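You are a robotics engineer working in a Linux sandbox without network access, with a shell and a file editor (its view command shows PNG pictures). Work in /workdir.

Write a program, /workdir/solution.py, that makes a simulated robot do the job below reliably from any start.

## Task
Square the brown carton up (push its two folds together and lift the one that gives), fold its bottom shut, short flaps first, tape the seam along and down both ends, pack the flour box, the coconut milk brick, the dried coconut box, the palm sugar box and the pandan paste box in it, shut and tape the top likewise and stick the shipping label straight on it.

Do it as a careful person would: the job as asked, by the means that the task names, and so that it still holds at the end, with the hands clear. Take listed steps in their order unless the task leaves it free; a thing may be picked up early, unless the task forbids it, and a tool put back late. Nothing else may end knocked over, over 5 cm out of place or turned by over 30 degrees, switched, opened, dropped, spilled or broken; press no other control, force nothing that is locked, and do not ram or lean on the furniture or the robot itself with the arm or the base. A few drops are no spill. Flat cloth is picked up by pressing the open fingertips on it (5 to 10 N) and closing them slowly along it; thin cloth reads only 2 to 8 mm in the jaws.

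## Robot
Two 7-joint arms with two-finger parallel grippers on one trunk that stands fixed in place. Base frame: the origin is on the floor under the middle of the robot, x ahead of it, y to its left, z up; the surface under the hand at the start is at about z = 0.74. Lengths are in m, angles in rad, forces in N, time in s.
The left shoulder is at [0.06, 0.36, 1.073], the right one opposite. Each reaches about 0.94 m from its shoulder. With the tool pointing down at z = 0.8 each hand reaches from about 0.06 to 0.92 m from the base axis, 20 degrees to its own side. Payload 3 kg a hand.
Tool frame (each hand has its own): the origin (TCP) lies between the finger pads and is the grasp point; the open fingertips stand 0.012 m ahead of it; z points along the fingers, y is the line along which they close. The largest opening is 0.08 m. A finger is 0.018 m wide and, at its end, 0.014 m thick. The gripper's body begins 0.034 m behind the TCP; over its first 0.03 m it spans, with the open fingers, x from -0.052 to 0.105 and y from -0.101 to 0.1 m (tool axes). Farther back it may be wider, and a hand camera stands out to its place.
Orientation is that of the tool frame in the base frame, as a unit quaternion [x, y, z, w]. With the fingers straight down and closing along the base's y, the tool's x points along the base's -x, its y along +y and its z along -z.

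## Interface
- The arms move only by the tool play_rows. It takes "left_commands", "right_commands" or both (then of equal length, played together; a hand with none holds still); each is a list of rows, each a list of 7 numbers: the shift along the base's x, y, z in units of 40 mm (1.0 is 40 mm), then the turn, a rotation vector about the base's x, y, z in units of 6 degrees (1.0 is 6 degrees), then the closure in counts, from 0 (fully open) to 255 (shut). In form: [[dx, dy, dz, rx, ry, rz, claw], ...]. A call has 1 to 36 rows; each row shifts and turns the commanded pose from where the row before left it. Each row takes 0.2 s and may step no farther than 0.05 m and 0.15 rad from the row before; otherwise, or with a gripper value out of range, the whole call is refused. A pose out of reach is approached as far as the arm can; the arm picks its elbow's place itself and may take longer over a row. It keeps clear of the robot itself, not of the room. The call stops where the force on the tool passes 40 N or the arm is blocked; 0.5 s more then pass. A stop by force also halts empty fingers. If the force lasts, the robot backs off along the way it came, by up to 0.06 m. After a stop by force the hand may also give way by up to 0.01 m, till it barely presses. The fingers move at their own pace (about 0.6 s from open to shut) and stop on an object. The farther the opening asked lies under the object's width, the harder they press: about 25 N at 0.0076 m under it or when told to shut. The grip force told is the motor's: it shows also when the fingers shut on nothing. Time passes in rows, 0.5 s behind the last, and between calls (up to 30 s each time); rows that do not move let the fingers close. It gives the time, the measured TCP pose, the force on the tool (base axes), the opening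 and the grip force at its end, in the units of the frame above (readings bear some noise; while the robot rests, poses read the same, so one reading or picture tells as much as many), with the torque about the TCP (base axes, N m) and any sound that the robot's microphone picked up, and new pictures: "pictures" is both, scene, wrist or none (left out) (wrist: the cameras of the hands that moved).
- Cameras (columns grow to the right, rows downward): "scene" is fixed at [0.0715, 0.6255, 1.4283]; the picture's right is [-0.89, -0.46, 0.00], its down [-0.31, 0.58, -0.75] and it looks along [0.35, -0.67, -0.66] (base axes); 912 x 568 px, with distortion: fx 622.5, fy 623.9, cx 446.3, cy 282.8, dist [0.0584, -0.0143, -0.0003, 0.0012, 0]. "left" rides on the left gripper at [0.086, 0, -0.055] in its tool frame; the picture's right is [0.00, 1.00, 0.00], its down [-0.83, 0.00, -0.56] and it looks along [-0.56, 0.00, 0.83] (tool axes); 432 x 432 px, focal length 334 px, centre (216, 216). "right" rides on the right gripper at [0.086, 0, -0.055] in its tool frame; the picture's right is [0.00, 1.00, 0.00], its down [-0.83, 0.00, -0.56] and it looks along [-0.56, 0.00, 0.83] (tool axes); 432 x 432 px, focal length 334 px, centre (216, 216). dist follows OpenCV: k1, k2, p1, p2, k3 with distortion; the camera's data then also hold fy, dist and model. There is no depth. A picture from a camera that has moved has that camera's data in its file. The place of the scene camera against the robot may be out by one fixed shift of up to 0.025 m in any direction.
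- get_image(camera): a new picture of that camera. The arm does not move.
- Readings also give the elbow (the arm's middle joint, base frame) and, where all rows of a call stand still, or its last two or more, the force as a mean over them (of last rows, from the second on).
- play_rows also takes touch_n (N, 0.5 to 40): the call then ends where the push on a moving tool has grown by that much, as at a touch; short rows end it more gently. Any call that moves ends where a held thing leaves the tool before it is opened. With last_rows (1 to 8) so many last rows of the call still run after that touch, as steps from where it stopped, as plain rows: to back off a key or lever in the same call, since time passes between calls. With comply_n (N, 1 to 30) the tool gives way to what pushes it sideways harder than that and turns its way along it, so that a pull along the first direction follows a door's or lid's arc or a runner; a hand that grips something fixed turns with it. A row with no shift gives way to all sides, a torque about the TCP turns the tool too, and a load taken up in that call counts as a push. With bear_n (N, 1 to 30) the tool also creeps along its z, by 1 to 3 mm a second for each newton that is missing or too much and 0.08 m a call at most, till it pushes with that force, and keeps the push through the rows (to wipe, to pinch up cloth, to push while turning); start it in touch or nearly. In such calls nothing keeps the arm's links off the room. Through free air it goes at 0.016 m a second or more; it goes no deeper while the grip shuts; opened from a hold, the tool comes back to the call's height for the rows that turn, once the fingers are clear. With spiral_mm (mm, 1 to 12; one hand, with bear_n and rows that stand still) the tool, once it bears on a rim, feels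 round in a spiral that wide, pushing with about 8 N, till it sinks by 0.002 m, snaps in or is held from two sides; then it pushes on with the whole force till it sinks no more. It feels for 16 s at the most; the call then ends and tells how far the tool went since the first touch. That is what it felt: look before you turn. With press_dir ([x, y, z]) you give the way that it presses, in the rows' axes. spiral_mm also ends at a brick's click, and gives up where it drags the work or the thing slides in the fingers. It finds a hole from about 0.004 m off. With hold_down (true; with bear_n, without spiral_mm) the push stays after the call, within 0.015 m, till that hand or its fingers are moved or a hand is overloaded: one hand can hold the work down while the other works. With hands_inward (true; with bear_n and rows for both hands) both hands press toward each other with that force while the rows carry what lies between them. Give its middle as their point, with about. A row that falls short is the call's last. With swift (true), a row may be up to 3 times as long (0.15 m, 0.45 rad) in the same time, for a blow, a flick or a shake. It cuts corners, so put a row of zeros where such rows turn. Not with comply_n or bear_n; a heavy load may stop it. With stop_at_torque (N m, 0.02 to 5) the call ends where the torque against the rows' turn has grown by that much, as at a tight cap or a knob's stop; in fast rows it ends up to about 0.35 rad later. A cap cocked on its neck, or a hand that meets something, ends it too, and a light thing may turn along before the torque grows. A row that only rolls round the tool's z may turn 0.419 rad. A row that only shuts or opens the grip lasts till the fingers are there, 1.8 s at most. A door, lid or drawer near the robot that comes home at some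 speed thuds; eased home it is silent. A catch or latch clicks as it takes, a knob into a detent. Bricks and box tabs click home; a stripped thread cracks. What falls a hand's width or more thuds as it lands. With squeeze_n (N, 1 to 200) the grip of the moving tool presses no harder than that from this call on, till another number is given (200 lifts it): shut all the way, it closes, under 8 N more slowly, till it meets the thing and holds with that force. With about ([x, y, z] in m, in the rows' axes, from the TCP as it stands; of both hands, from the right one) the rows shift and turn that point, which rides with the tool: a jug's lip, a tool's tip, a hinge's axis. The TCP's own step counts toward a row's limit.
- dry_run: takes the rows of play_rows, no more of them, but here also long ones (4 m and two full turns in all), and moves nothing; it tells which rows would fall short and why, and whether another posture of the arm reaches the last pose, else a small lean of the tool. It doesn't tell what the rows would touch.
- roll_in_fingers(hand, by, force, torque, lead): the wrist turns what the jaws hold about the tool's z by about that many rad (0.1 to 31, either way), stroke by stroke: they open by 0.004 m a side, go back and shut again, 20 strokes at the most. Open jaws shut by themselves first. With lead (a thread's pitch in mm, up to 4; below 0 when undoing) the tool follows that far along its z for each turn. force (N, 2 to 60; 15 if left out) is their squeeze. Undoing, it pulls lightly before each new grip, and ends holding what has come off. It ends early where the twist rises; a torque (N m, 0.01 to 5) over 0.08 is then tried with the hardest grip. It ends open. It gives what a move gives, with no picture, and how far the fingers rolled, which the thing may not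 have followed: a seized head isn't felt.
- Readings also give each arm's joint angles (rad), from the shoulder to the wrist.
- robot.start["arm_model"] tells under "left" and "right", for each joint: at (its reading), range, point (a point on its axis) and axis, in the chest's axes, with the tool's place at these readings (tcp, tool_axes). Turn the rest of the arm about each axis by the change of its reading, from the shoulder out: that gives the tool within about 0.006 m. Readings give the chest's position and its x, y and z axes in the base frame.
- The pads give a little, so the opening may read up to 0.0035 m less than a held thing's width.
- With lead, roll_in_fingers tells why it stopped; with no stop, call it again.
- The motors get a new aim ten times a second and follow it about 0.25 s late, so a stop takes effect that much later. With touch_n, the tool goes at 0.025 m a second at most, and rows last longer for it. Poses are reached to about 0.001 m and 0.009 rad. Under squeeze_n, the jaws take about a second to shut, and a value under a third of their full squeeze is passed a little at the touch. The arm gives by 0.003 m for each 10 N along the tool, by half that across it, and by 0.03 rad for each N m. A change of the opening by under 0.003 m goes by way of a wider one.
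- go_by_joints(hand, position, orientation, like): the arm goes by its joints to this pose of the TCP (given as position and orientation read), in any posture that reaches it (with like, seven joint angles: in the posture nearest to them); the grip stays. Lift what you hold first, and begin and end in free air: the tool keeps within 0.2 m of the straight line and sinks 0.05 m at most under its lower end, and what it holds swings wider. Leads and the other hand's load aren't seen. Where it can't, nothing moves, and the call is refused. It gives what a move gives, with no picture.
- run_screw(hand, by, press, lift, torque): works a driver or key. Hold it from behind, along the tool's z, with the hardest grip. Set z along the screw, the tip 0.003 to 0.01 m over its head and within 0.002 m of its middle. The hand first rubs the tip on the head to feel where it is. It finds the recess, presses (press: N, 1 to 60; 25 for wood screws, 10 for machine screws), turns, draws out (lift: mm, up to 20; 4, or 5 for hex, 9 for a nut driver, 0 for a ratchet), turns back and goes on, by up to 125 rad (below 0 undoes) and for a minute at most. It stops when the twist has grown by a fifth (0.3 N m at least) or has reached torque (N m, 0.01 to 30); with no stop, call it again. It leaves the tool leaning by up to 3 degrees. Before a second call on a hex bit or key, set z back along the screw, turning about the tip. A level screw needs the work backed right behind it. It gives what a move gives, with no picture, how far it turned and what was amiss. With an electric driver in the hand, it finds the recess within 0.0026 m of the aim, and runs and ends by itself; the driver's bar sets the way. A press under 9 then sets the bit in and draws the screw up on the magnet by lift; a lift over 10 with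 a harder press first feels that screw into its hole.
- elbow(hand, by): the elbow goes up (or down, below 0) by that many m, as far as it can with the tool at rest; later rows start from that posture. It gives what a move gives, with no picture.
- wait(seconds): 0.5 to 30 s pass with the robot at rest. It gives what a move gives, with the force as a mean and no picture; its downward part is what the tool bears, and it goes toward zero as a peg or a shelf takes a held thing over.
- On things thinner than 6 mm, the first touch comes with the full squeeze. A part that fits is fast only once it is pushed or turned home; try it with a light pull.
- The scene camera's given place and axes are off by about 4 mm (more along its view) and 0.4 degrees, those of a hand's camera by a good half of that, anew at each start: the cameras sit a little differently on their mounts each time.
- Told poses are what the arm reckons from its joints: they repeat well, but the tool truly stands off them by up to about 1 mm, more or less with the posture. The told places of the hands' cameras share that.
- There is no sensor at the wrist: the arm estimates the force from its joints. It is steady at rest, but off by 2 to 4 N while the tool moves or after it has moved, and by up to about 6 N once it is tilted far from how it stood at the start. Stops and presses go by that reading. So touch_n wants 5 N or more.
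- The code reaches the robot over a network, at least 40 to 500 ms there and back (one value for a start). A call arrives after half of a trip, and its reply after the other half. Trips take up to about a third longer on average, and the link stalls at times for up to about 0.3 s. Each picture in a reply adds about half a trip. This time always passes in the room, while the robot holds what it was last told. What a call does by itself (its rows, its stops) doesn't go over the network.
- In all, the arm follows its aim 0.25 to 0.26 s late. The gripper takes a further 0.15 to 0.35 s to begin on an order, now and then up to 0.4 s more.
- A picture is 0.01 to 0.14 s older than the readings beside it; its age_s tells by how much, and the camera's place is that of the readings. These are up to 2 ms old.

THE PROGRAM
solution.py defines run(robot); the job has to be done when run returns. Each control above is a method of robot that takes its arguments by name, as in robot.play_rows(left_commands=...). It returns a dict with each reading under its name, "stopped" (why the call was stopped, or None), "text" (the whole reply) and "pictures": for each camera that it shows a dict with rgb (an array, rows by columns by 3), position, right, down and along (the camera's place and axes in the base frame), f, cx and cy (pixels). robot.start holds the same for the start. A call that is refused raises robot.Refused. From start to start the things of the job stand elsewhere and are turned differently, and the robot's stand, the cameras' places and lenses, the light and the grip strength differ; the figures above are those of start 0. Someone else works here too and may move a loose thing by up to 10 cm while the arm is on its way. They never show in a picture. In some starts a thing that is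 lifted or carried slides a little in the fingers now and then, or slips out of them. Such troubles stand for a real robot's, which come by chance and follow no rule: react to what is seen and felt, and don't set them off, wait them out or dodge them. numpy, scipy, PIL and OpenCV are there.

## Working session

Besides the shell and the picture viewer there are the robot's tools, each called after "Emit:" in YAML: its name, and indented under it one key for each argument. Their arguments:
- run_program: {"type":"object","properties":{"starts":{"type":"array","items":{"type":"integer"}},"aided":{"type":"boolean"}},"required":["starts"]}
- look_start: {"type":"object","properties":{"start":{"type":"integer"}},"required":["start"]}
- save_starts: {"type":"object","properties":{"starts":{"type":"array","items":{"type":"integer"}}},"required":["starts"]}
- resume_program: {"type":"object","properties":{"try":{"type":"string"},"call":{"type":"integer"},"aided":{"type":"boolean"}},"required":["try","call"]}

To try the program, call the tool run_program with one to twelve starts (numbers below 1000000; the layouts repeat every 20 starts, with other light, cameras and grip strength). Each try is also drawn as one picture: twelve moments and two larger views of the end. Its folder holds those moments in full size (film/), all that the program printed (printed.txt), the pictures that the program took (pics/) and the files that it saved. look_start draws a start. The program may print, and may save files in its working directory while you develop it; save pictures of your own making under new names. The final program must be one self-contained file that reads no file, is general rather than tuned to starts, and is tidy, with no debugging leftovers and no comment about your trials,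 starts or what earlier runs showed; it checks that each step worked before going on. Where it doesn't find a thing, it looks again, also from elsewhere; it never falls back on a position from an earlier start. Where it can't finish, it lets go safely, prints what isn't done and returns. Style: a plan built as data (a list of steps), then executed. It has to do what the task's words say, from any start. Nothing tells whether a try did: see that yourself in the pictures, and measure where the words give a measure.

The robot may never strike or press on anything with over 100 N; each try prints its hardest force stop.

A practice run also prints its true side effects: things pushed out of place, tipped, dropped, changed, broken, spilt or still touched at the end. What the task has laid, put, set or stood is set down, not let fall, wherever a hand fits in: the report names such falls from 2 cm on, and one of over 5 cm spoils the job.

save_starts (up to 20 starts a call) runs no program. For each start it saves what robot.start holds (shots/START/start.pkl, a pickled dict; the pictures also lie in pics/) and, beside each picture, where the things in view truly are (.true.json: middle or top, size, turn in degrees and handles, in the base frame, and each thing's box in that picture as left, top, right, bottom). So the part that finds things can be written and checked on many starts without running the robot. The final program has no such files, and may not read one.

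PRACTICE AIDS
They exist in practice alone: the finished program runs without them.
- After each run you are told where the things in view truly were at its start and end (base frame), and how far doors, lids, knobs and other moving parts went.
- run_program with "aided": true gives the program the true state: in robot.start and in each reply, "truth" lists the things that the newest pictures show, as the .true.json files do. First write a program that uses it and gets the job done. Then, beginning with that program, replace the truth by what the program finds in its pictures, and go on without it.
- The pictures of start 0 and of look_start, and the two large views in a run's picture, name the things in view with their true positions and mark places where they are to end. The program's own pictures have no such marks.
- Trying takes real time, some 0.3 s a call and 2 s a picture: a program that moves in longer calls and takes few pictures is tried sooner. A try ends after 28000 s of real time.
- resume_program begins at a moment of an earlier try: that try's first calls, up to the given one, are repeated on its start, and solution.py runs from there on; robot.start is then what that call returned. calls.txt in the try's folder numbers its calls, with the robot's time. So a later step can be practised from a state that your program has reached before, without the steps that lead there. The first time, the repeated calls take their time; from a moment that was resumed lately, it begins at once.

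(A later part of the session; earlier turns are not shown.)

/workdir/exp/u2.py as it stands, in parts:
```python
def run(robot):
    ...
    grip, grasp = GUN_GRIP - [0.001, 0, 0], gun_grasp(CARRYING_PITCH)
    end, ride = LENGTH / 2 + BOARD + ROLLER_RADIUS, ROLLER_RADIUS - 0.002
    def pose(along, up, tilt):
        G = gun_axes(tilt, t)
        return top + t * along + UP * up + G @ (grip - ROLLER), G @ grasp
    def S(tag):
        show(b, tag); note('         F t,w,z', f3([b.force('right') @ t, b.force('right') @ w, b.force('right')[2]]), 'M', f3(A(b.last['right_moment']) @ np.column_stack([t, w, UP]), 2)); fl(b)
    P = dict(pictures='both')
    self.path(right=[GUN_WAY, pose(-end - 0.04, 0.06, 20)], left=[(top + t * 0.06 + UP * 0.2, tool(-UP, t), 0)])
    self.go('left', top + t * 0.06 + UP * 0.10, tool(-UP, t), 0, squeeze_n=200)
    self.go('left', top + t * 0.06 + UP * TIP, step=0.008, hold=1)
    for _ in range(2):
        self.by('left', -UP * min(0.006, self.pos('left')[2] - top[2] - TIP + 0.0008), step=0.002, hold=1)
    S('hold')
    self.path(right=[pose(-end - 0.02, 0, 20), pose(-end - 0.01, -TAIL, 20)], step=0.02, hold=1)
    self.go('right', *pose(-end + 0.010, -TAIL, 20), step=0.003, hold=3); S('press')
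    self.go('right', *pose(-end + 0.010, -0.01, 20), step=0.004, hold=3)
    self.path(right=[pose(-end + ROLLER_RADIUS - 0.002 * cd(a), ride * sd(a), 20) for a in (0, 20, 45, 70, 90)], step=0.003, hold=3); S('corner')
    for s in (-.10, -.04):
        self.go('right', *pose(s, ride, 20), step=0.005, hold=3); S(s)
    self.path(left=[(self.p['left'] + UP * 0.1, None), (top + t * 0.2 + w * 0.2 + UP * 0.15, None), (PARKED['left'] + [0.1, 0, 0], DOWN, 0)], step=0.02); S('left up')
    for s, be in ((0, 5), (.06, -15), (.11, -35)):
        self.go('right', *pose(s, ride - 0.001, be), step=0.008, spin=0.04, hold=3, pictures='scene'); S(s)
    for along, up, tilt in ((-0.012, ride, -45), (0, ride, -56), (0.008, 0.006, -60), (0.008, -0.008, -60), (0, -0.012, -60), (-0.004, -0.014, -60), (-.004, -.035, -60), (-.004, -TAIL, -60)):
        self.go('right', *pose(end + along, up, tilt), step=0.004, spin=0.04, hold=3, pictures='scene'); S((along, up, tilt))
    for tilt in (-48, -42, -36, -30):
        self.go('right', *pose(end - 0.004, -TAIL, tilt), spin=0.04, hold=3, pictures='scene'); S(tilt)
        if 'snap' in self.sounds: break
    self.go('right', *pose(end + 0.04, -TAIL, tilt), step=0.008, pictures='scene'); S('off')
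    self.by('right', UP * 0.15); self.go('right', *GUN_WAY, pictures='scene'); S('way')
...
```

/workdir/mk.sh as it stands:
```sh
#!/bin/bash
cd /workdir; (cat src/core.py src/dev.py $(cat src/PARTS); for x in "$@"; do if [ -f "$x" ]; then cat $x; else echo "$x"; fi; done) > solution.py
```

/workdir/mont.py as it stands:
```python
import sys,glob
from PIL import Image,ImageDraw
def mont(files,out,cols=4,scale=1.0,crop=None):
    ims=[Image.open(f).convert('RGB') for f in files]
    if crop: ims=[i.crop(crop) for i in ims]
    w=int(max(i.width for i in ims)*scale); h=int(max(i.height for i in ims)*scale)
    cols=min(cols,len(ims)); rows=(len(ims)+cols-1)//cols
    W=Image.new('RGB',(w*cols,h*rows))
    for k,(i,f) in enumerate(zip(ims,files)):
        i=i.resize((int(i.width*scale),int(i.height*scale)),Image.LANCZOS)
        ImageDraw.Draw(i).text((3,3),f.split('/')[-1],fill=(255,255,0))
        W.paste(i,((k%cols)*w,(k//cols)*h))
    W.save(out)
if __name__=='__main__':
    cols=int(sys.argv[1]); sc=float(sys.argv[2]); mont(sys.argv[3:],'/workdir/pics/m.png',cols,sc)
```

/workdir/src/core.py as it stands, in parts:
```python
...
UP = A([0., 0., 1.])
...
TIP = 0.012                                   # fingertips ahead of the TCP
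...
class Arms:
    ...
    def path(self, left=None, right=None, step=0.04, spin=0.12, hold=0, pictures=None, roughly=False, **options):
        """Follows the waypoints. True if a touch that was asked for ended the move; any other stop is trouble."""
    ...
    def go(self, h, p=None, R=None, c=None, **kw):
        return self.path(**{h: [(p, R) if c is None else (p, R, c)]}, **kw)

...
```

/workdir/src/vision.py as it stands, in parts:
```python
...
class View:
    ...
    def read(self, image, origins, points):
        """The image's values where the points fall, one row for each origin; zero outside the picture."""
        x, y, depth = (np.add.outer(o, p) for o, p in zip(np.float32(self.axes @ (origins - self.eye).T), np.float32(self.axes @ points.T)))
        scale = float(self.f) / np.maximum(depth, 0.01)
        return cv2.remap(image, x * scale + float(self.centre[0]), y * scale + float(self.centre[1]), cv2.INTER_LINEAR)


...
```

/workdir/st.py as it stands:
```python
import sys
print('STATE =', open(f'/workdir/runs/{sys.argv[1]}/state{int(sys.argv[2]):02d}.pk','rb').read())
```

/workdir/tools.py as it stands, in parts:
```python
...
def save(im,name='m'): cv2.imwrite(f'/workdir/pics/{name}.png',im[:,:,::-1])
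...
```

```bash
cd /workdir; python3 mont.py 3 1 runs/058_start4/pics/{122,125,126}_right.png; cp pics/m.png pics/m1.png; python3 - <<'EOF'
from PIL import Image
ims=[Image.open(f'/workdir/runs/058_start4/pics/{n}_scene.png').crop((300,0,700,300)).resize((432,324)) for n in (122,125,126)]
a=Image.open('/workdir/pics/m1.png'); m=Image.new('RGB',(1296,432+324)); m.paste(a,(0,0))
for i,im in enumerate(ims): m.paste(im,(432*i,432))
m.save('/workdir/pics/m.png')
EOF
```

```text
(no output)
```

View /workdir/pics/m.png

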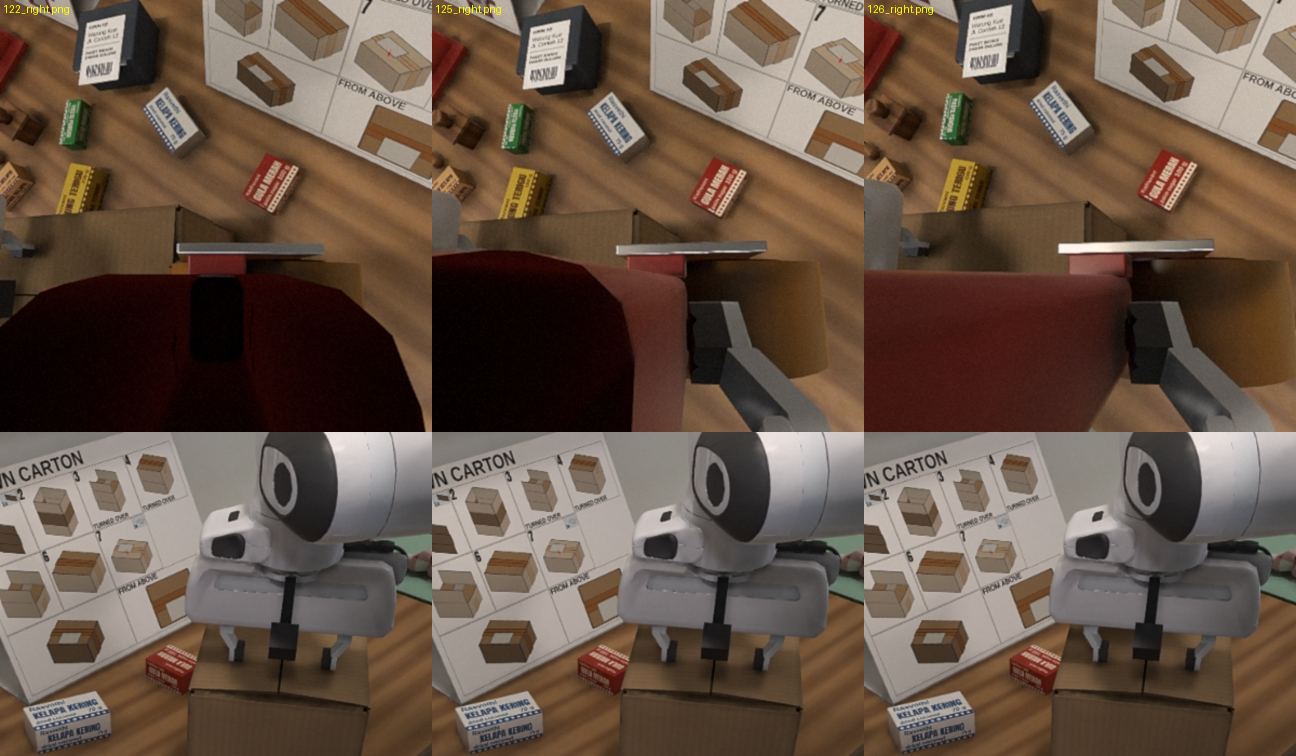

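```bash
cd /workdir; python3 - <<'EOF'
s=open('exp/u2.py').read()
a=s.index("    self.go('right', *pose(-end + 0.010, -0.01"); z=s.index("    self.path(left=[(self.p['left'] + UP * 0.1")
s=s[:a]+'''    self.go('right', *pose(-end + 0.010, -0.012, 20), step=0.004, hold=3); S('up')
    self.path(right=[pose(-end + 0.002, 0, 20), pose(-end + 0.003, 0.012, 18), pose(-end + 0.012, 0.017, 14), pose(-0.11, 0.017, 10)], step=0.004, spin=0.04, hold=3); S('corner')
    self.go('right', *pose(-0.11, ride - 0.001, 10), step=0.002, hold=3); S('landed')
    for s in (-.09, -.05):
        self.go('right', *pose(s, ride - 0.001, 10), step=0.005, hold=3); S(s)
'''+s[z:]
s=s.replace("t * 0.06 + UP * 0.2,","t * 0.08 + UP * 0.2,").replace("t * 0.06 + UP * 0.10","t * 0.08 + UP * 0.10").replace("t * 0.06 + UP * TIP","t * 0.08 + UP * TIP").replace("((0, 5), (.06, -15)","((0, -5), (.06, -20)")
open('exp/u3.py','w').write(s)
EOF
./mk.sh /tmp/st.py exp/u3.py
```

```text
(no output)
```

Emit:
resume_program:
  try: "057_start4"
  call: 88
  aided: true

```text
start 4: the program ran to its end; ended at 423 s after 32 calls; force stops 0; side effects: kit gun is still touched; picture: runs/060_start4/film.png
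truly, at the start (base frame, m): brown carton middle [0.518, -0.103, 0.742], turned -90.0 degrees; flour box middle [0.556, 0.106, 0.76], turned 20.0 degrees; brown carton inside top [0.473, -0.103, 0.828], turned -90.0 degrees; coconut milk brick middle [0.492, 0.274, 0.758], turned -14.0 degrees; dried coconut box middle [0.75, 0.028, 0.759], turned -112.0 degrees; palm sugar box middle [0.741, -0.165, 0.757], turned 2.0 degrees; pandan paste box middle [0.663, 0.21, 0.757], turned -151.0 degrees; shipping label middle [0.79, 0.185, 0.815], turned -59.0 degrees; wooden pusher middle [0.603, 0.325, 0.781], turned -90.0 degrees; brown carton back top flap middle [0.612, -0.273, 0.752], turned to 0.0 degrees (shut 90.0, open 0.0); brown carton front top flap middle [0.612, -0.103, 0.742], turned to 0.0 degrees (shut 90.0, open 0.0); brown carton back wall middle [0.518, -0.273, 0.752], turned to 178.0 degrees (shut 90.0, open 0.0); brown carton left top flap middle [0.608, -0.068, 0.749], turned to 0.0 degrees (shut 90.0, open 0.0); crank handle middle [0.49, 0.376, 0.753], turned 0.0 degrees; carton leaflet middle [0.932, -0.185, 0.873], turned -90.0 degrees; brown carton left wall middle [0.518, -0.068, 0.749], turned to 2.0 degrees (shut 90.0, open 0.0)
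truly, at the end (base frame, m): brown carton middle [0.451, -0.157, 0.876], turned -55.0 degrees; flour box middle [0.556, 0.106, 0.76], turned 20.0 degrees; brown carton inside top [0.522, -0.108, 0.921], turned -55.0 degrees; coconut milk brick middle [0.492, 0.274, 0.758], turned -14.0 degrees; dried coconut box middle [0.75, 0.028, 0.759], turned -112.0 degrees; palm sugar box middle [0.741, -0.165, 0.757], turned 2.0 degrees; pandan paste box middle [0.663, 0.21, 0.757], turned -151.0 degrees; shipping label middle [0.79, 0.185, 0.815], turned -59.0 degrees; red tape gun middle [0.594, -0.445, 1.158], turned 65.0 degrees; brown carton left bottom flap middle [0.477, -0.043, 0.923], turned to 89.9 degrees (shut 90.0, open 0.0); brown carton left wall middle [0.453, -0.008, 0.876], turned to 89.9 degrees (shut 90.0, open 0.0); brown carton back bottom flap middle [0.558, -0.083, 0.927], turned to 90.1 degrees (shut 90.0, open 0.0); brown carton front bottom flap middle [0.486, -0.132, 0.927], turned to 90.2 degrees (shut 90.0, open 0.0); brown carton back wall middle [0.594, -0.058, 0.876], turned to 90.1 degrees (shut 90.0, open 0.0); brown carton left top flap middle [0.453, -0.008, 0.787], turned to -0.0 degrees (shut 90.0, open 0.0); brown carton right bottom flap middle [0.567, -0.172, 0.923], turned to 89.9 degrees (shut 90.0, open 0.0)
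truly, parts that move: brown carton back top flap turns from 90 (shut) to 0 (open) degrees: 0 at the start, 0 to 0 on the way, 0 at the end; brown carton front top flap turns from 90 (shut) to 0 (open) degrees: 0 at the start, 0 to 0 on the way, 0 at the end; brown carton back wall turns from 90 (shut) to 0 (open) degrees: 178 at the start, 90.1 to 178 on the way, 90.1 at the end; brown carton left top flap turns from 90 (shut) to 0 (open) degrees: 0 at the start, 0 to 0 on the way, -0 at the end; brown carton left wall turns from 90 (shut) to 0 (open) degrees: 2 at the start, 2 to 89.9 on the way, 89.9 at the end; brown carton left bottom flap turns from 90 (shut) to 0 (open) degrees: 87.2 at the start, 87.2 to 90 on the way, 89.9 at the end; brown carton back bottom flap turns from 90 (shut) to 0 (open) degrees: 48.8 at the start, 48.8 to 90.2 on the way, 90.1 at the end; brown carton front bottom flap turns from 90 (shut) to 0 (open) degrees: 48.4 at the start, 48.4 to 90.3 on the way, 90.2 at the end
```

```bash
cd /workdir; cat > lg3 <<'EOF'
cat /workdir/runs/$1/log.txt | sed 's/|L[^|]*|R/R/; s/  */ /g; s/F t,w,z//; s/ F [-0-9]* [-0-9]* [-0-9]* w/ w/; s/z 136 up -1.00//; s/ [lr]B=[0-9.]*//g' | tr '\n' ' ' | sed 's/ \[/\n[/g' | cut -c1-150
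EOF
chmod +x lg3; ./lg3 060_start4;  ls runs/060_start4/pics/*png | tail -3
```

```text
[hold] #79 R 668 -327 1172 w22 j7:0.12   -1 -3 -5 M -0.45 -0.03 -0.05  515 -97 -55.8  bB=89.1 fB=88.7 
[press] #81 R 641 -288 1053 w22   -7 -1 -5 M -0.41 -0.77 0.07  515 -97 -55.8  bB=90.0 fB=89.6 
[up] #82 R 640 -287 1100 w22 rip rip   -6 -3 -5 M -0.38 -0.55 0.02  515 -97 -55.7 z 137 up -1.00 bB=90.0 fB=89.7 
[corner] #83 R 612 -246 1145 w22   -1 -2 -6 M -0.40 -0.01 -0.11  515 -97 -55.9  bB=90.0 fB=89.7 
[landed] #84 R 612 -247 1138 w22 rip   -0 -1 2 M -0.15 0.20 -0.16  515 -97 -55.9  bB=90.1 fB=90.2 
[-0.09] #85 R 601 -230 1138 w22 rip   -2 -3 2 M -0.41 0.33 -0.11  515 -97 -55.9  bB=90.2 fB=90.2 
[-0.05] #86 R 578 -197 1138 w22 rip   -1 -2 1 M -0.42 0.40 -0.11  515 -97 -55.9  bB=90.2 fB=90.2 
[left up] #87 R 578 -197 1138 w22   -1 -2 3 M -0.27 0.43 0.04  515 -97 -55.8  bB=90.2 fB=90.2 rW=89.9 
[0] #88 R 520 -111 1150 w22 rip rip rip   -1 -2 4 M -0.21 0.13 -0.09  515 -97 -55.8  bB=90.2 fB=90.3 rW=89.9 
[0.06] #89 R 456 -17 1146 w22 rip rip   -1 -2 2 M -0.35 -0.49 0.01  515 -97 -55.8  bB=90.2 fB=90.3 rW=89.9 
[0.11] #90 R 398 68 1128 w22 rip rip rip   -1 -3 -1 M -0.32 -0.26 0.05  515 -97 -55.7 z 137 up -1.00 bB=90.2 fB=90.3 rW=89.9 
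[(-0.012, 0.01, -45)] #91 R 373 106 1109 w22   0 -2 -6 M -0.18 0.18 -0.07  516 -98 -55.7  bB=90.2 fB=90.3 rW=89.9 
[(0, 0.01, -56)] #92 R 350 140 1084 w22   -1 -1 -5 M 0.06 0.30 -0.10  516 -98 -55.8  bB=90.2 fB=90.3 
[(0.008, 0.006, -60)] #93 R 340 155 1068 w22   0 -2 -6 M -0.12 0.25 -0.07  516 -98 -55.8  bB=90.2 fB=90.3 
[(0.008, -0.008, -60)] #94 R 340 154 1055 w22   1 -2 -5 M -0.15 0.40 0.08  516 -98 -55.8  bB=90.2 fB=90.3 
[(0, -0.012, -60)] #95 R 345 149 1051 w22   0 -3 -6 M -0.25 0.16 -0.01  516 -98 -55.8  bB=90.2 fB=90.3 
[(-0.004, -0.014, -60)] #96 R 347 145 1049 w22   1 -2 -6 M -0.20 0.22 0.00  518 -100 -55.6  bB=90.2 fB=90.2 
[(-0.004, -0.035, -60)] #97 R 347 145 1028 w22   1 -3 -6 M -0.22 0.33 0.06  518 -100 -55.5  bB=90.2 fB=90.2 rW=89.9 
[(-0.004, -0.06, -60)] #98 R 347 145 1003 w22   1 -2 -6 M -0.33 0.18 -0.04  518 -100 -55.5  bB=90.1 fB=90.2 rW=89.9 
[-48] #99 R 365 120 1034 w22   0 -2 -6 M -0.25 0.26 -0.16  518 -101 -55.6  bB=90.1 fB=90.2 rW=89.9 
[-42] #100 R 374 105 1046 w22   0 -3 -7 M -0.10 0.18 -0.11  518 -101 -55.5  bB=90.1 fB=90.2 rW=89.9 
[-36] #101 R 384 89 1057 w22   1 -3 -5 M -0.35 0.22 -0.15  518 -102 -55.3  bB=90.1 fB=90.2 rW=89.9 
[-30] #102 R 396 72 1066 w22   1 -3 -5 M -0.37 0.32 -0.02  522 -108 -55.2  bB=90.1 fB=90.2 rW=89.9 
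[off] #103 R 372 109 1065 w22   1 -3 -6 M -0.35 0.15 0.05  522 -108 -55.2  bB=90.1 fB=90.2 rW=89.9 
[way] #105 R 580 -498 1199 w22 snap   1 -2 -4 M 0.11 -0.38 -0.12  523 -108 -55.2  bB=90.1 rW=89.9 
[look] #106 R 580 -497 1199 w22   1 -1 -4 M -0.05 -0.29 -0.17  522 -108 -55.2  bB=90.1 fB=90.2 
runs/060_start4/pics/147_scene.png
runs/060_start4/pics/148_left.png
runs/060_start4/pics/148_scene.png
```

```bash
cd /workdir; python3 - <<'EOF'
from PIL import Image
import glob
a=Image.open('/workdir/runs/060_start4/pics/148_left.png'); b=Image.open('/workdir/runs/060_start4/pics/147_scene.png').crop((250,60,750,492))
f=sorted(glob.glob('/workdir/runs/044_start4/pics/*_left.png'))[-1]; c=Image.open(f)
m=Image.new('RGB',(432*2+500,432)); m.paste(a,(0,0)); m.paste(b,(432,0)); m.paste(c,(932,0)); m.save('/workdir/pics/m.png')
EOF
```

```text
(no output)
```

View /workdir/pics/m.png

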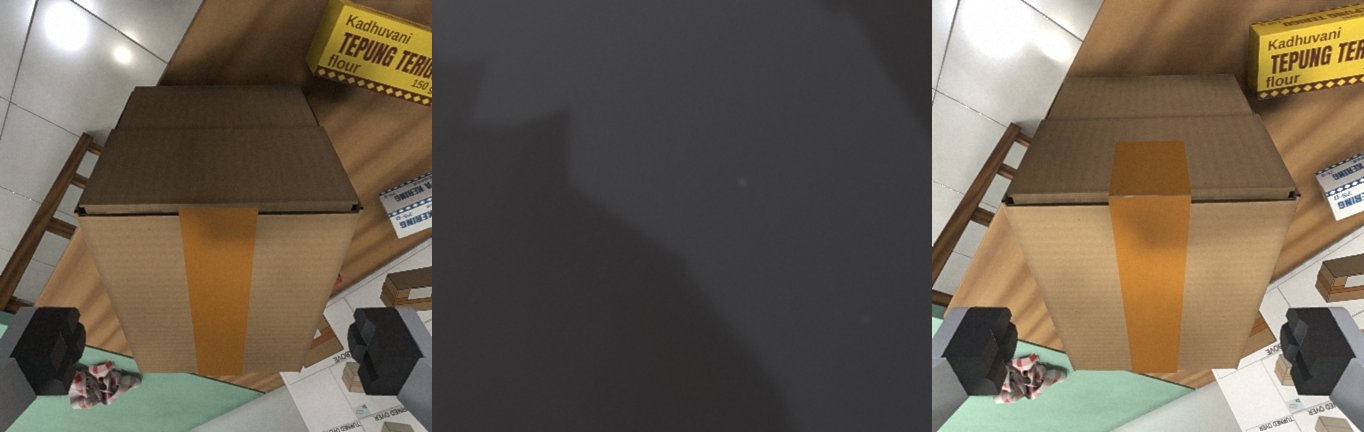

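```bash
cd /workdir; grep -n -A22 "^def dry" src/old/dev*.py | head -40; grep -h -m3 -B1 -A3 "another posture\|would fall short" runs/03*/log.txt | head -12 | cut -c1-400
```

```text
(no output)
```

```bash
cd /workdir; ls; wc -l src/*.py; cat src/core.py
```

```text
__pycache__
bak
bk.py
ed.py
exp
geo.py
kin.py
layouts.pk
ld.py
lg
lg2
lg3
lgs
mk.sh
mk20
mksum.py
mock.py
mont.py
pics
pm.py
reach.py
runs
shots
solution.py
src
st.py
start0
tools.py
vt.py
vt1.py
vt2.py
vt3.py
  184 src/bench.py
  232 src/carton.py
   15 src/consts.py
  196 src/core.py
   84 src/dev.py
   96 src/label.py
  100 src/pack.py
   52 src/plan.py
  121 src/tape.py
  233 src/vision.py
 1313 total
import contextlib
import math

import cv2
import numpy as np
from scipy.spatial.transform import Rotation as Rot

cv2.setNumThreads(1)
A = np.array
UP = A([0., 0., 1.])
HANDS = ('left', 'right')
DOWN = A([[-1., 0., 0.], [0., 1., 0.], [0., 0., -1.]])
TIP = 0.012                                   # fingertips ahead of the TCP
CAM_AT = A([0.086, 0., -0.055])               # hand camera in the tool frame
CAM_AXES = np.column_stack([[0, 1, 0], [-0.828, 0, -0.5607], [-0.5607, 0, 0.828]])


class Trouble(Exception):
    """A step did not work out."""


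class Slipped(Trouble):
    """A held thing left the fingers."""


def sd(deg):
    return np.sin(np.radians(deg))


def cd(deg):
    return np.cos(np.radians(deg))


def unit(v):
    v = A(v, float)
    return v / np.linalg.norm(v)


def turn(axis, deg):
    return Rot.from_rotvec(unit(axis) * math.radians(deg)).as_matrix()


def heading(deg):
    return A([cd(deg), sd(deg), 0.])


def bearing(v):
    return math.degrees(math.atan2(v[1], v[0]))


def wrap(deg, period=360.):
    return (deg + period / 2) % period - period / 2


def angle_between(R0, R1):
    return math.degrees(Rot.from_matrix(R1 @ R0.T).magnitude())


def tool(z, camera):
    """Tool orientation with the fingers along z and the camera on the given side."""
    z = unit(z)
    x = unit(A(camera, float) - z * (A(camera, float) @ z))
    return np.column_stack([x, np.cross(z, x), z])


def view_pose(eye, target, right=(0, 1, 0)):
    """Tool pose that puts the hand's camera at eye, looking at target."""
    along = unit(A(target) - A(eye))
    r = unit(A(right, float) - along * (A(right, float) @ along))
    R = Rot.from_matrix(np.column_stack([r, np.cross(along, r), along]) @ CAM_AXES.T).as_matrix()
    return A(eye) - R @ CAM_AT, R


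def claw(opening):
    return int(round(np.clip(255 * (1 - opening / 0.08), 0, 255)))


class Arms:
    """Moves to absolute poses on top of play_rows; keeps the commanded pose of each hand."""

    def __init__(self, robot):
        self.robot = robot
        self.last = robot.start
        self.sounds = ''
        self.p, self.R, self.c = {}, {}, {}
        for h in HANDS:
            self.sync(h)
            self.c[h] = 255 if self.last[h + '_finger_force'] > 3 else claw(self.width(h))

    def call(self, control, **arguments):
        watchdog()
        reply = getattr(self.robot, control)(**arguments)
        self.last = {**self.last, **reply}
        self.sounds += ' '.join(line for line in reply['text'].split('\n') if line.startswith('heard'))
        return reply

    def pos(self, h):
        return A(self.last[h + '_position'], float)

    def rot(self, h):
        return Rot.from_quat(self.last[h + '_orientation']).as_matrix()

    def force(self, h):
        return A(self.last[h + '_ft_force'], float)

    def width(self, h):
        return self.last[h + '_gripper_width']

    def joints(self, h):
        return A(self.last[h + '_joint angles'], float)

    def sync(self, h):
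        self.p[h], self.R[h] = self.pos(h), self.rot(h)

    def _interpolate(self, paths, step, spin):
        """Poses and closures row by row; a waypoint is (position, orientation[, closure]), None for no change."""
        now = {h: (self.p[h], self.R[h], self.c[h]) for h in paths}
        rows = []
        for k in range(max(map(len, paths.values()))):
            legs, n = {}, 1
            for h, path in paths.items():
                p0, R0, c0 = now[h]
                w = path[min(k, len(path) - 1)]
                p = p0 if w[0] is None else A(w[0], float)
                R = R0 if w[1] is None else w[1]
                c = w[2] if len(w) > 2 else c0
                rv = Rot.from_matrix(R @ R0.T).as_rotvec()
                n = max(n, math.ceil(np.linalg.norm(p - p0) / step - 1e-6), math.ceil(np.linalg.norm(rv) / spin - 1e-6))
                legs[h], now[h] = (p0, p - p0, R0, rv, c), (p, R, c)
            for i in range(1, n + 1):
                rows.append({h: (p0 + d * i / n, Rot.from_rotvec(rv * i / n).as_matrix() @ R0, c)
                             for h, (p0, d, R0, rv, c) in legs.items()})
        return rows

    def _commands(self, rows):
        out = {}
        for h in rows[0]:
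            p0, R0, out[h + '_commands'] = self.p[h], self.R[h], []
            for row in rows:
                p, R, c = row[h]
                rv = Rot.from_matrix(R @ R0.T).as_rotvec()
                out[h + '_commands'].append([*map(float, (p - p0) / 0.04), *map(float, np.degrees(rv) / 6), int(c)])
                p0, R0 = p, R
        return out

    def path(self, left=None, right=None, step=0.04, spin=0.12, hold=0, pictures=None, roughly=False, **options):
        """Follows the waypoints. True if a touch that was asked for ended the move; any other stop is trouble."""
        paths = {h: v for h, v in (('left', left), ('right', right)) if v is not None}
        rows = self._interpolate(paths, step, spin)
        rows += rows[-1:] * hold
        for first in range(0, len(rows), 36):
            chunk = rows[first:first + 36]
            final = first + 36 >= len(rows)
            extra = {'pictures': pictures} if pictures and final else {}
            reply = self.call('play_rows', **self._commands(chunk), **extra, **options)
            why = reply['stopped']
            for h in paths:
                self.p[h], self.R[h], self.c[h] = chunk[-1][h]
            if why:
                note('STOPPED', why)
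                touched, slipped = 'as was asked' in why, 'left the tool' in why
                for h in paths if touched or slipped else HANDS:
                    self.sync(h)
                if touched:
                    return True
                raise (Slipped if slipped else Trouble)(why)
            for h in paths:
                if f'{h} hand out of reach' in reply['text']:
                    note('SHORT', [l[:160] for l in reply['text'].split('\n') if 'short' in l])
                    missed = np.linalg.norm(self.pos(h) - self.p[h]) > 0.009 or angle_between(self.rot(h), self.R[h]) > 1.6
                    self.sync(h)
                    if missed and roughly:
                        return False
                    if missed:
                        raise Trouble(f'the {h} hand cannot get there')
        return False

    def go(self, h, p=None, R=None, c=None, **kw):
        return self.path(**{h: [(p, R) if c is None else (p, R, c)]}, **kw)

    def by(self, h, d, **kw):
        return self.go(h, self.p[h] + A(d), **kw)

    def grip(self, h, c, **kw):
        return self.go(h, None, None, c, **kw)

    def jump(self, h, p, R, like):
        """Goes by the joints, to the posture nearest to the given one."""
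        self.call('go_by_joints', hand=h, position=[*map(float, p)], orientation=[*map(float, Rot.from_matrix(R).as_quat())], like=list(like))
        self.sync(h)

    def wait(self, seconds):
        self.call('wait', seconds=seconds)

    def picture(self, camera):
        return self.call('get_image', camera=camera)['pictures'][camera]
```

```bash
cd /workdir; cat src/consts.py src/tape.py; cat exp/u3.py; cat exp/uh.py
```

```text
TABLE = 0.74
LENGTH, WIDTH, BOARD = 0.24, 0.17, 0.0035     # carton: hinge to hinge, and its board
FLAP = 0.086
RIM = 0.051                                   # hinges of the long flaps from the carton's middle
SHORT_RIM = 0.047                             # hinges of the short flaps
STAND = {0: 0.0883, -90: 0.136, 90: 0.0535}   # its middle over the table: on its side, bottom up, top up
BOXES = {'flour box': (0.12, 0.055, 0.04), 'coconut milk brick': (0.08, 0.05, 0.036), 'dried coconut box': (0.10, 0.055, 0.038),
         'palm sugar box': (0.07, 0.052, 0.034), 'pandan paste box': (0.085, 0.034, 0.034)}
LABEL, FEEDER = (0.114, 0.076), (0.118, 0.12, 0.075)
FEEDER_BEHIND = 0.0255                        # the feeder's middle from the label's
GUN_LEVEL = 0.029                             # the gun's middle plane over the table
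ROLL, ROLLER = A([0.129, 0.025, 0.]), A([0.235, -0.034, 0.])   # from the handle's middle: x to the head, z up as it lies
ROLL_RADIUS, ROLLER_RADIUS = 0.055, 0.012


TAIL = 0.06                                   # how far the tape runs down each end
GUN_GRIP = A([0.031, 0, 0.002])
TAKING_PITCH, CARRYING_PITCH = 20, 45         # the gun tips in the fingers until its handle rests against the hand
GUN_WAY = A([0.58, -0.5, 1.2]), tool(heading(17) - UP, [0, -1, 0])


def gun_axes(tilt, travel):
    """The gun with its head down, leading the handle by tilt degrees."""
    x, y = travel * sd(tilt) - UP * cd(tilt), -travel * cd(tilt) - UP * sd(tilt)
    return np.column_stack([x, y, np.cross(x, y)])


def gun_grasp(pitch):
    return tool([sd(pitch), 0, -cd(pitch)], [-1, 0, 0])


def on_handle(place, pitch, up=0.):
    G = turn(UP, place[3])
    return A([*place[:2], TABLE + GUN_LEVEL + up]) + G @ GUN_GRIP, G @ gun_grasp(pitch)


def over_handle(place):
    """High over the handle, but no nearer to the shoulder than the arm can fold."""
    p, R = on_handle(place, 30, 0.28)
    return A([max(p[0], 0.53), min(p[1], -0.47), p[2]]), R


class Taper(Folder):
    """Works the tape gun with the right hand."""

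    def take_gun(self):
        def close_view(place):
            p, R = on_handle(place, 0, 0.15)
            return 'right', (p + heading(place[3]) * 0.015, R)

        place = self.find('gun', close_view)
        self.path(right=[(*on_handle(place, TAKING_PITCH, 0.09), claw(0.055)), on_handle(place, TAKING_PITCH, 0.03)])
        require(not self.go('right', *on_handle(place, TAKING_PITCH), step=0.005, touch_n=15), 'something is in the way of the handle')
        self.grip('right', 255, squeeze_n=14)
        show(self, 'gun gripped')  #dev
        require(0.016 < self.width('right') < 0.027, 'the fingers have missed the handle')
        self.held = 'gun'
        self.view('right')  #dev
        self.by('right', UP * 0.095 + heading(place[3]) * 0.01, step=0.008, hold=2)
        self.grip('right', 255, squeeze_n=200)
        self.view('right'); show(self, 'lifted'); vouch_gun(self, GUN_GRIP, gun_grasp(45))  #dev
        self.path(right=[on_handle(place, TAKING_PITCH, 0.15), over_handle(place), GUN_WAY], step=0.03)
        self.view('right')  #dev
        require(0.016 < self.width('right') < 0.027, 'the gun is not in the fingers')

    def tape(self):
        """Runs the tape up one end, along the seam and down the other end, and cuts it."""
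        self.measure_carton() if self.held != 'gun' else None
        c, u, w = self.carton()
        top, t = c + UP * (RIM + BOARD), -u
        if self.held != 'gun':
            self.take_gun()
        grip, grasp = GUN_GRIP - [0.001, 0, 0], gun_grasp(CARRYING_PITCH)
        end, ride = LENGTH / 2 + BOARD + ROLLER_RADIUS, ROLLER_RADIUS - 0.002

        def pose(along, up, tilt):
            G = gun_axes(tilt, t)
            return top + t * along + UP * up + G @ (grip - ROLLER), G @ grasp

        self.path(right=[GUN_WAY, pose(-end - 0.04, 0.06, 20)], left=[view_pose(top + t * 0.06 + UP * 0.26, top - t * (end + 0.06) + UP * 0.13, w) + (0,)])
        self.view('left'); self.view('right'); vouch_gun(self, grip, grasp)  #dev
        self.go('left', top + t * 0.06 + UP * 0.10, tool(-UP, t), 0, squeeze_n=200)
        self.go('left', top + t * 0.06 + UP * (TIP + 0.004), step=0.008)
        self.by('left', -UP * 0.008, step=0.002, hold=2)
        show(self, 'hold')  #dev
        self.sounds = ''
        self.path(right=[pose(-end - 0.02, 0, 20), pose(-end - 0.01, -TAIL, 20)], step=0.02, hold=1)
        show(self, 'wall')  #dev
        self.go('right', *pose(-end + 0.010, -TAIL, 20), step=0.003, hold=3)
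        show(self, 'press')  #dev
        self.go('right', *pose(-end + 0.010, -0.01, 20), step=0.004, hold=1)
        show(self, 'up')  #dev
        self.path(right=[pose(-end + ROLLER_RADIUS - 0.002 * cd(a), ride * sd(a), 20) for a in (0, 20, 45, 70, 90)], step=0.003, hold=2)
        show(self, 'corner')  #dev
        self.go('right', *pose(-0.04, ride, 20), step=0.005, hold=1)
        show(self, 'top')  #dev
        self.by('left', UP * 0.1, step=0.01)
        R = tool(-w * sd(25) - UP * cd(25), w + t * 0.5)
        self.go('left', top + w * 0.16 + t * 0.1 + UP * 0.12, R, 255)
        self.path(right=[pose(0, ride, 5), pose(0.06, ride, -15), pose(0.11, ride, -35)], step=0.008, spin=0.04, hold=1)
        show(self, 'end')  #dev
        steady = top + w * 0.055 - t * 0.02 - R[:, 2] * TIP
        self.path(left=[(steady + UP * 0.04, None), (steady + UP * 0.006, None)], step=0.02)
        self.go('left', steady - UP * 0.001, step=0.002, hold=2)
        show(self, 'steady')  #dev
        corner = ((-0.012, ride, -45), (0, ride, -56), (0.008, 0.006, -60), (0.008, -0.008, -60), (0, -0.012, -60), (-0.006, -0.014, -60))
        self.path(right=[pose(end + along, up, tilt) for along, up, tilt in corner], step=0.004, spin=0.04, hold=1)
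        show(self, 'round')  #dev
        self.go('right', *pose(end - 0.006, -TAIL, -60), step=0.004, hold=1)
        show(self, 'down')  #dev
        unrolled, self.sounds = 'rip' in self.sounds, ''
        for tilt in (-44, -39, -34, -29):
            self.go('right', *pose(end - 0.006, -TAIL, tilt), spin=0.04, hold=2)
            show(self, tilt)  #dev
            if 'snap' in self.sounds:
                break
        self.go('right', *pose(end + 0.04, -TAIL, tilt), step=0.008)
        self.path(left=[(steady + UP * 0.08 + w * 0.02 + t * 0.03, None), (PARKED['left'] + [0.1, 0, 0], DOWN, 0)])
        self.by('right', UP * 0.15)
        self.go('right', *GUN_WAY)
        note('   unrolled', unrolled, 'cut', 'snap' in self.sounds)  #dev
        self.flaps[self.roll > 0] = [90, 90]

    def put_gun_back(self):
        if self.held != 'gun':
            self.take_gun()
        home = self.gun_home
        self.path(right=[over_handle(home), on_handle(home, TAKING_PITCH, 0.15), on_handle(home, TAKING_PITCH, 0.1)], step=0.03)
        self.go('right', *on_handle(home, TAKING_PITCH, 0.075), step=0.008)
        self.go('right', *on_handle(home, TAKING_PITCH, 0.001), step=0.005, squeeze_n=14, touch_n=15)
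        show(self, 'gun down')  #dev
        self.held, self.places['gun'] = None, home
        self.grip('right', claw(0.05))
        self.path(right=[(self.p['right'] + UP * 0.06, None), on_handle(home, 0, 0.15)], step=0.02, squeeze_n=200)
def run(robot):
    self = b = Labeller(robot); LIMIT[:] = [200, 600]; restore(b)
    for h in HANDS: b.sync(h)
    b.c = {'left': 0, 'right': 255}; b.places['carton'] = A([.5142, -.0975, TABLE, -55.8])
    c, u, w = self.carton(); top, t = c + UP * (RIM + BOARD), -u
    grip, grasp = GUN_GRIP - [0.001, 0, 0], gun_grasp(CARRYING_PITCH)
    end, ride = LENGTH / 2 + BOARD + ROLLER_RADIUS, ROLLER_RADIUS - 0.002
    def pose(along, up, tilt):
        G = gun_axes(tilt, t)
        return top + t * along + UP * up + G @ (grip - ROLLER), G @ grasp
    def S(tag):
        show(b, tag); note('         F t,w,z', f3([b.force('right') @ t, b.force('right') @ w, b.force('right')[2]]), 'M', f3(A(b.last['right_moment']) @ np.column_stack([t, w, UP]), 2)); fl(b)
    P = dict(pictures='both')
    self.path(right=[GUN_WAY, pose(-end - 0.04, 0.06, 20)], left=[(top + t * 0.08 + UP * 0.2, tool(-UP, t), 0)])
    self.go('left', top + t * 0.08 + UP * 0.10, tool(-UP, t), 0, squeeze_n=200)
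    self.go('left', top + t * 0.08 + UP * TIP, step=0.008, hold=1)
    for _ in range(2):
        self.by('left', -UP * min(0.006, self.pos('left')[2] - top[2] - TIP + 0.0008), step=0.002, hold=1)
    S('hold')
    self.path(right=[pose(-end - 0.02, 0, 20), pose(-end - 0.01, -TAIL, 20)], step=0.02, hold=1)
    self.go('right', *pose(-end + 0.010, -TAIL, 20), step=0.003, hold=3); S('press')
    self.go('right', *pose(-end + 0.010, -0.012, 20), step=0.004, hold=3); S('up')
    self.path(right=[pose(-end + 0.002, 0, 20), pose(-end + 0.003, 0.012, 18), pose(-end + 0.012, 0.017, 14), pose(-0.11, 0.017, 10)], step=0.004, spin=0.04, hold=3); S('corner')
    self.go('right', *pose(-0.11, ride - 0.001, 10), step=0.002, hold=3); S('landed')
    for s in (-.09, -.05):
        self.go('right', *pose(s, ride - 0.001, 10), step=0.005, hold=3); S(s)
    self.path(left=[(self.p['left'] + UP * 0.1, None), (top + t * 0.2 + w * 0.2 + UP * 0.15, None), (PARKED['left'] + [0.1, 0, 0], DOWN, 0)], step=0.02); S('left up')
    for s, be in ((0, -5), (.06, -20), (.11, -35)):
        self.go('right', *pose(s, ride - 0.001, be), step=0.008, spin=0.04, hold=3, pictures='scene'); S(s)
    for along, up, tilt in ((-0.012, ride, -45), (0, ride, -56), (0.008, 0.006, -60), (0.008, -0.008, -60), (0, -0.012, -60), (-0.004, -0.014, -60), (-.004, -.035, -60), (-.004, -TAIL, -60)):
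        self.go('right', *pose(end + along, up, tilt), step=0.004, spin=0.04, hold=3, pictures='scene'); S((along, up, tilt))
    for tilt in (-48, -42, -36, -30):
        self.go('right', *pose(end - 0.004, -TAIL, tilt), spin=0.04, hold=3, pictures='scene'); S(tilt)
        if 'snap' in self.sounds: break
    self.go('right', *pose(end + 0.04, -TAIL, tilt), step=0.008, pictures='scene'); S('off')
    self.by('right', UP * 0.15); self.go('right', *GUN_WAY, pictures='scene'); S('way')
    b.go('left', *view_pose(top + t * 0.25 + UP * 0.15, top + t * 0.11, w), pictures='both'); S('look')
def run(robot):
    self = b = Labeller(robot); LIMIT[:] = [200, 600]; restore(b)
    for h in HANDS: b.sync(h)
    b.c = {'left': 0, 'right': 255}; b.places['carton'] = A([.5142, -.0975, TABLE, -55.8])
    c, u, w = self.carton(); top, t = c + UP * (RIM + BOARD), -u
    grip, grasp = GUN_GRIP - [0.001, 0, 0], gun_grasp(CARRYING_PITCH)
    end, ride = LENGTH / 2 + BOARD + ROLLER_RADIUS, ROLLER_RADIUS - 0.002
    def pose(along, up, tilt):
        G = gun_axes(tilt, t)
        return top + t * along + UP * up + G @ (grip - ROLLER), G @ grasp
    def S(tag):
        show(b, tag); note('         F t,w,z', f3([b.force('right') @ t, b.force('right') @ w, b.force('right')[2]]), 'M', f3(A(b.last['right_moment']) @ np.column_stack([t, w, UP]), 2)); fl(b)
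    P = dict(pictures='both')
```

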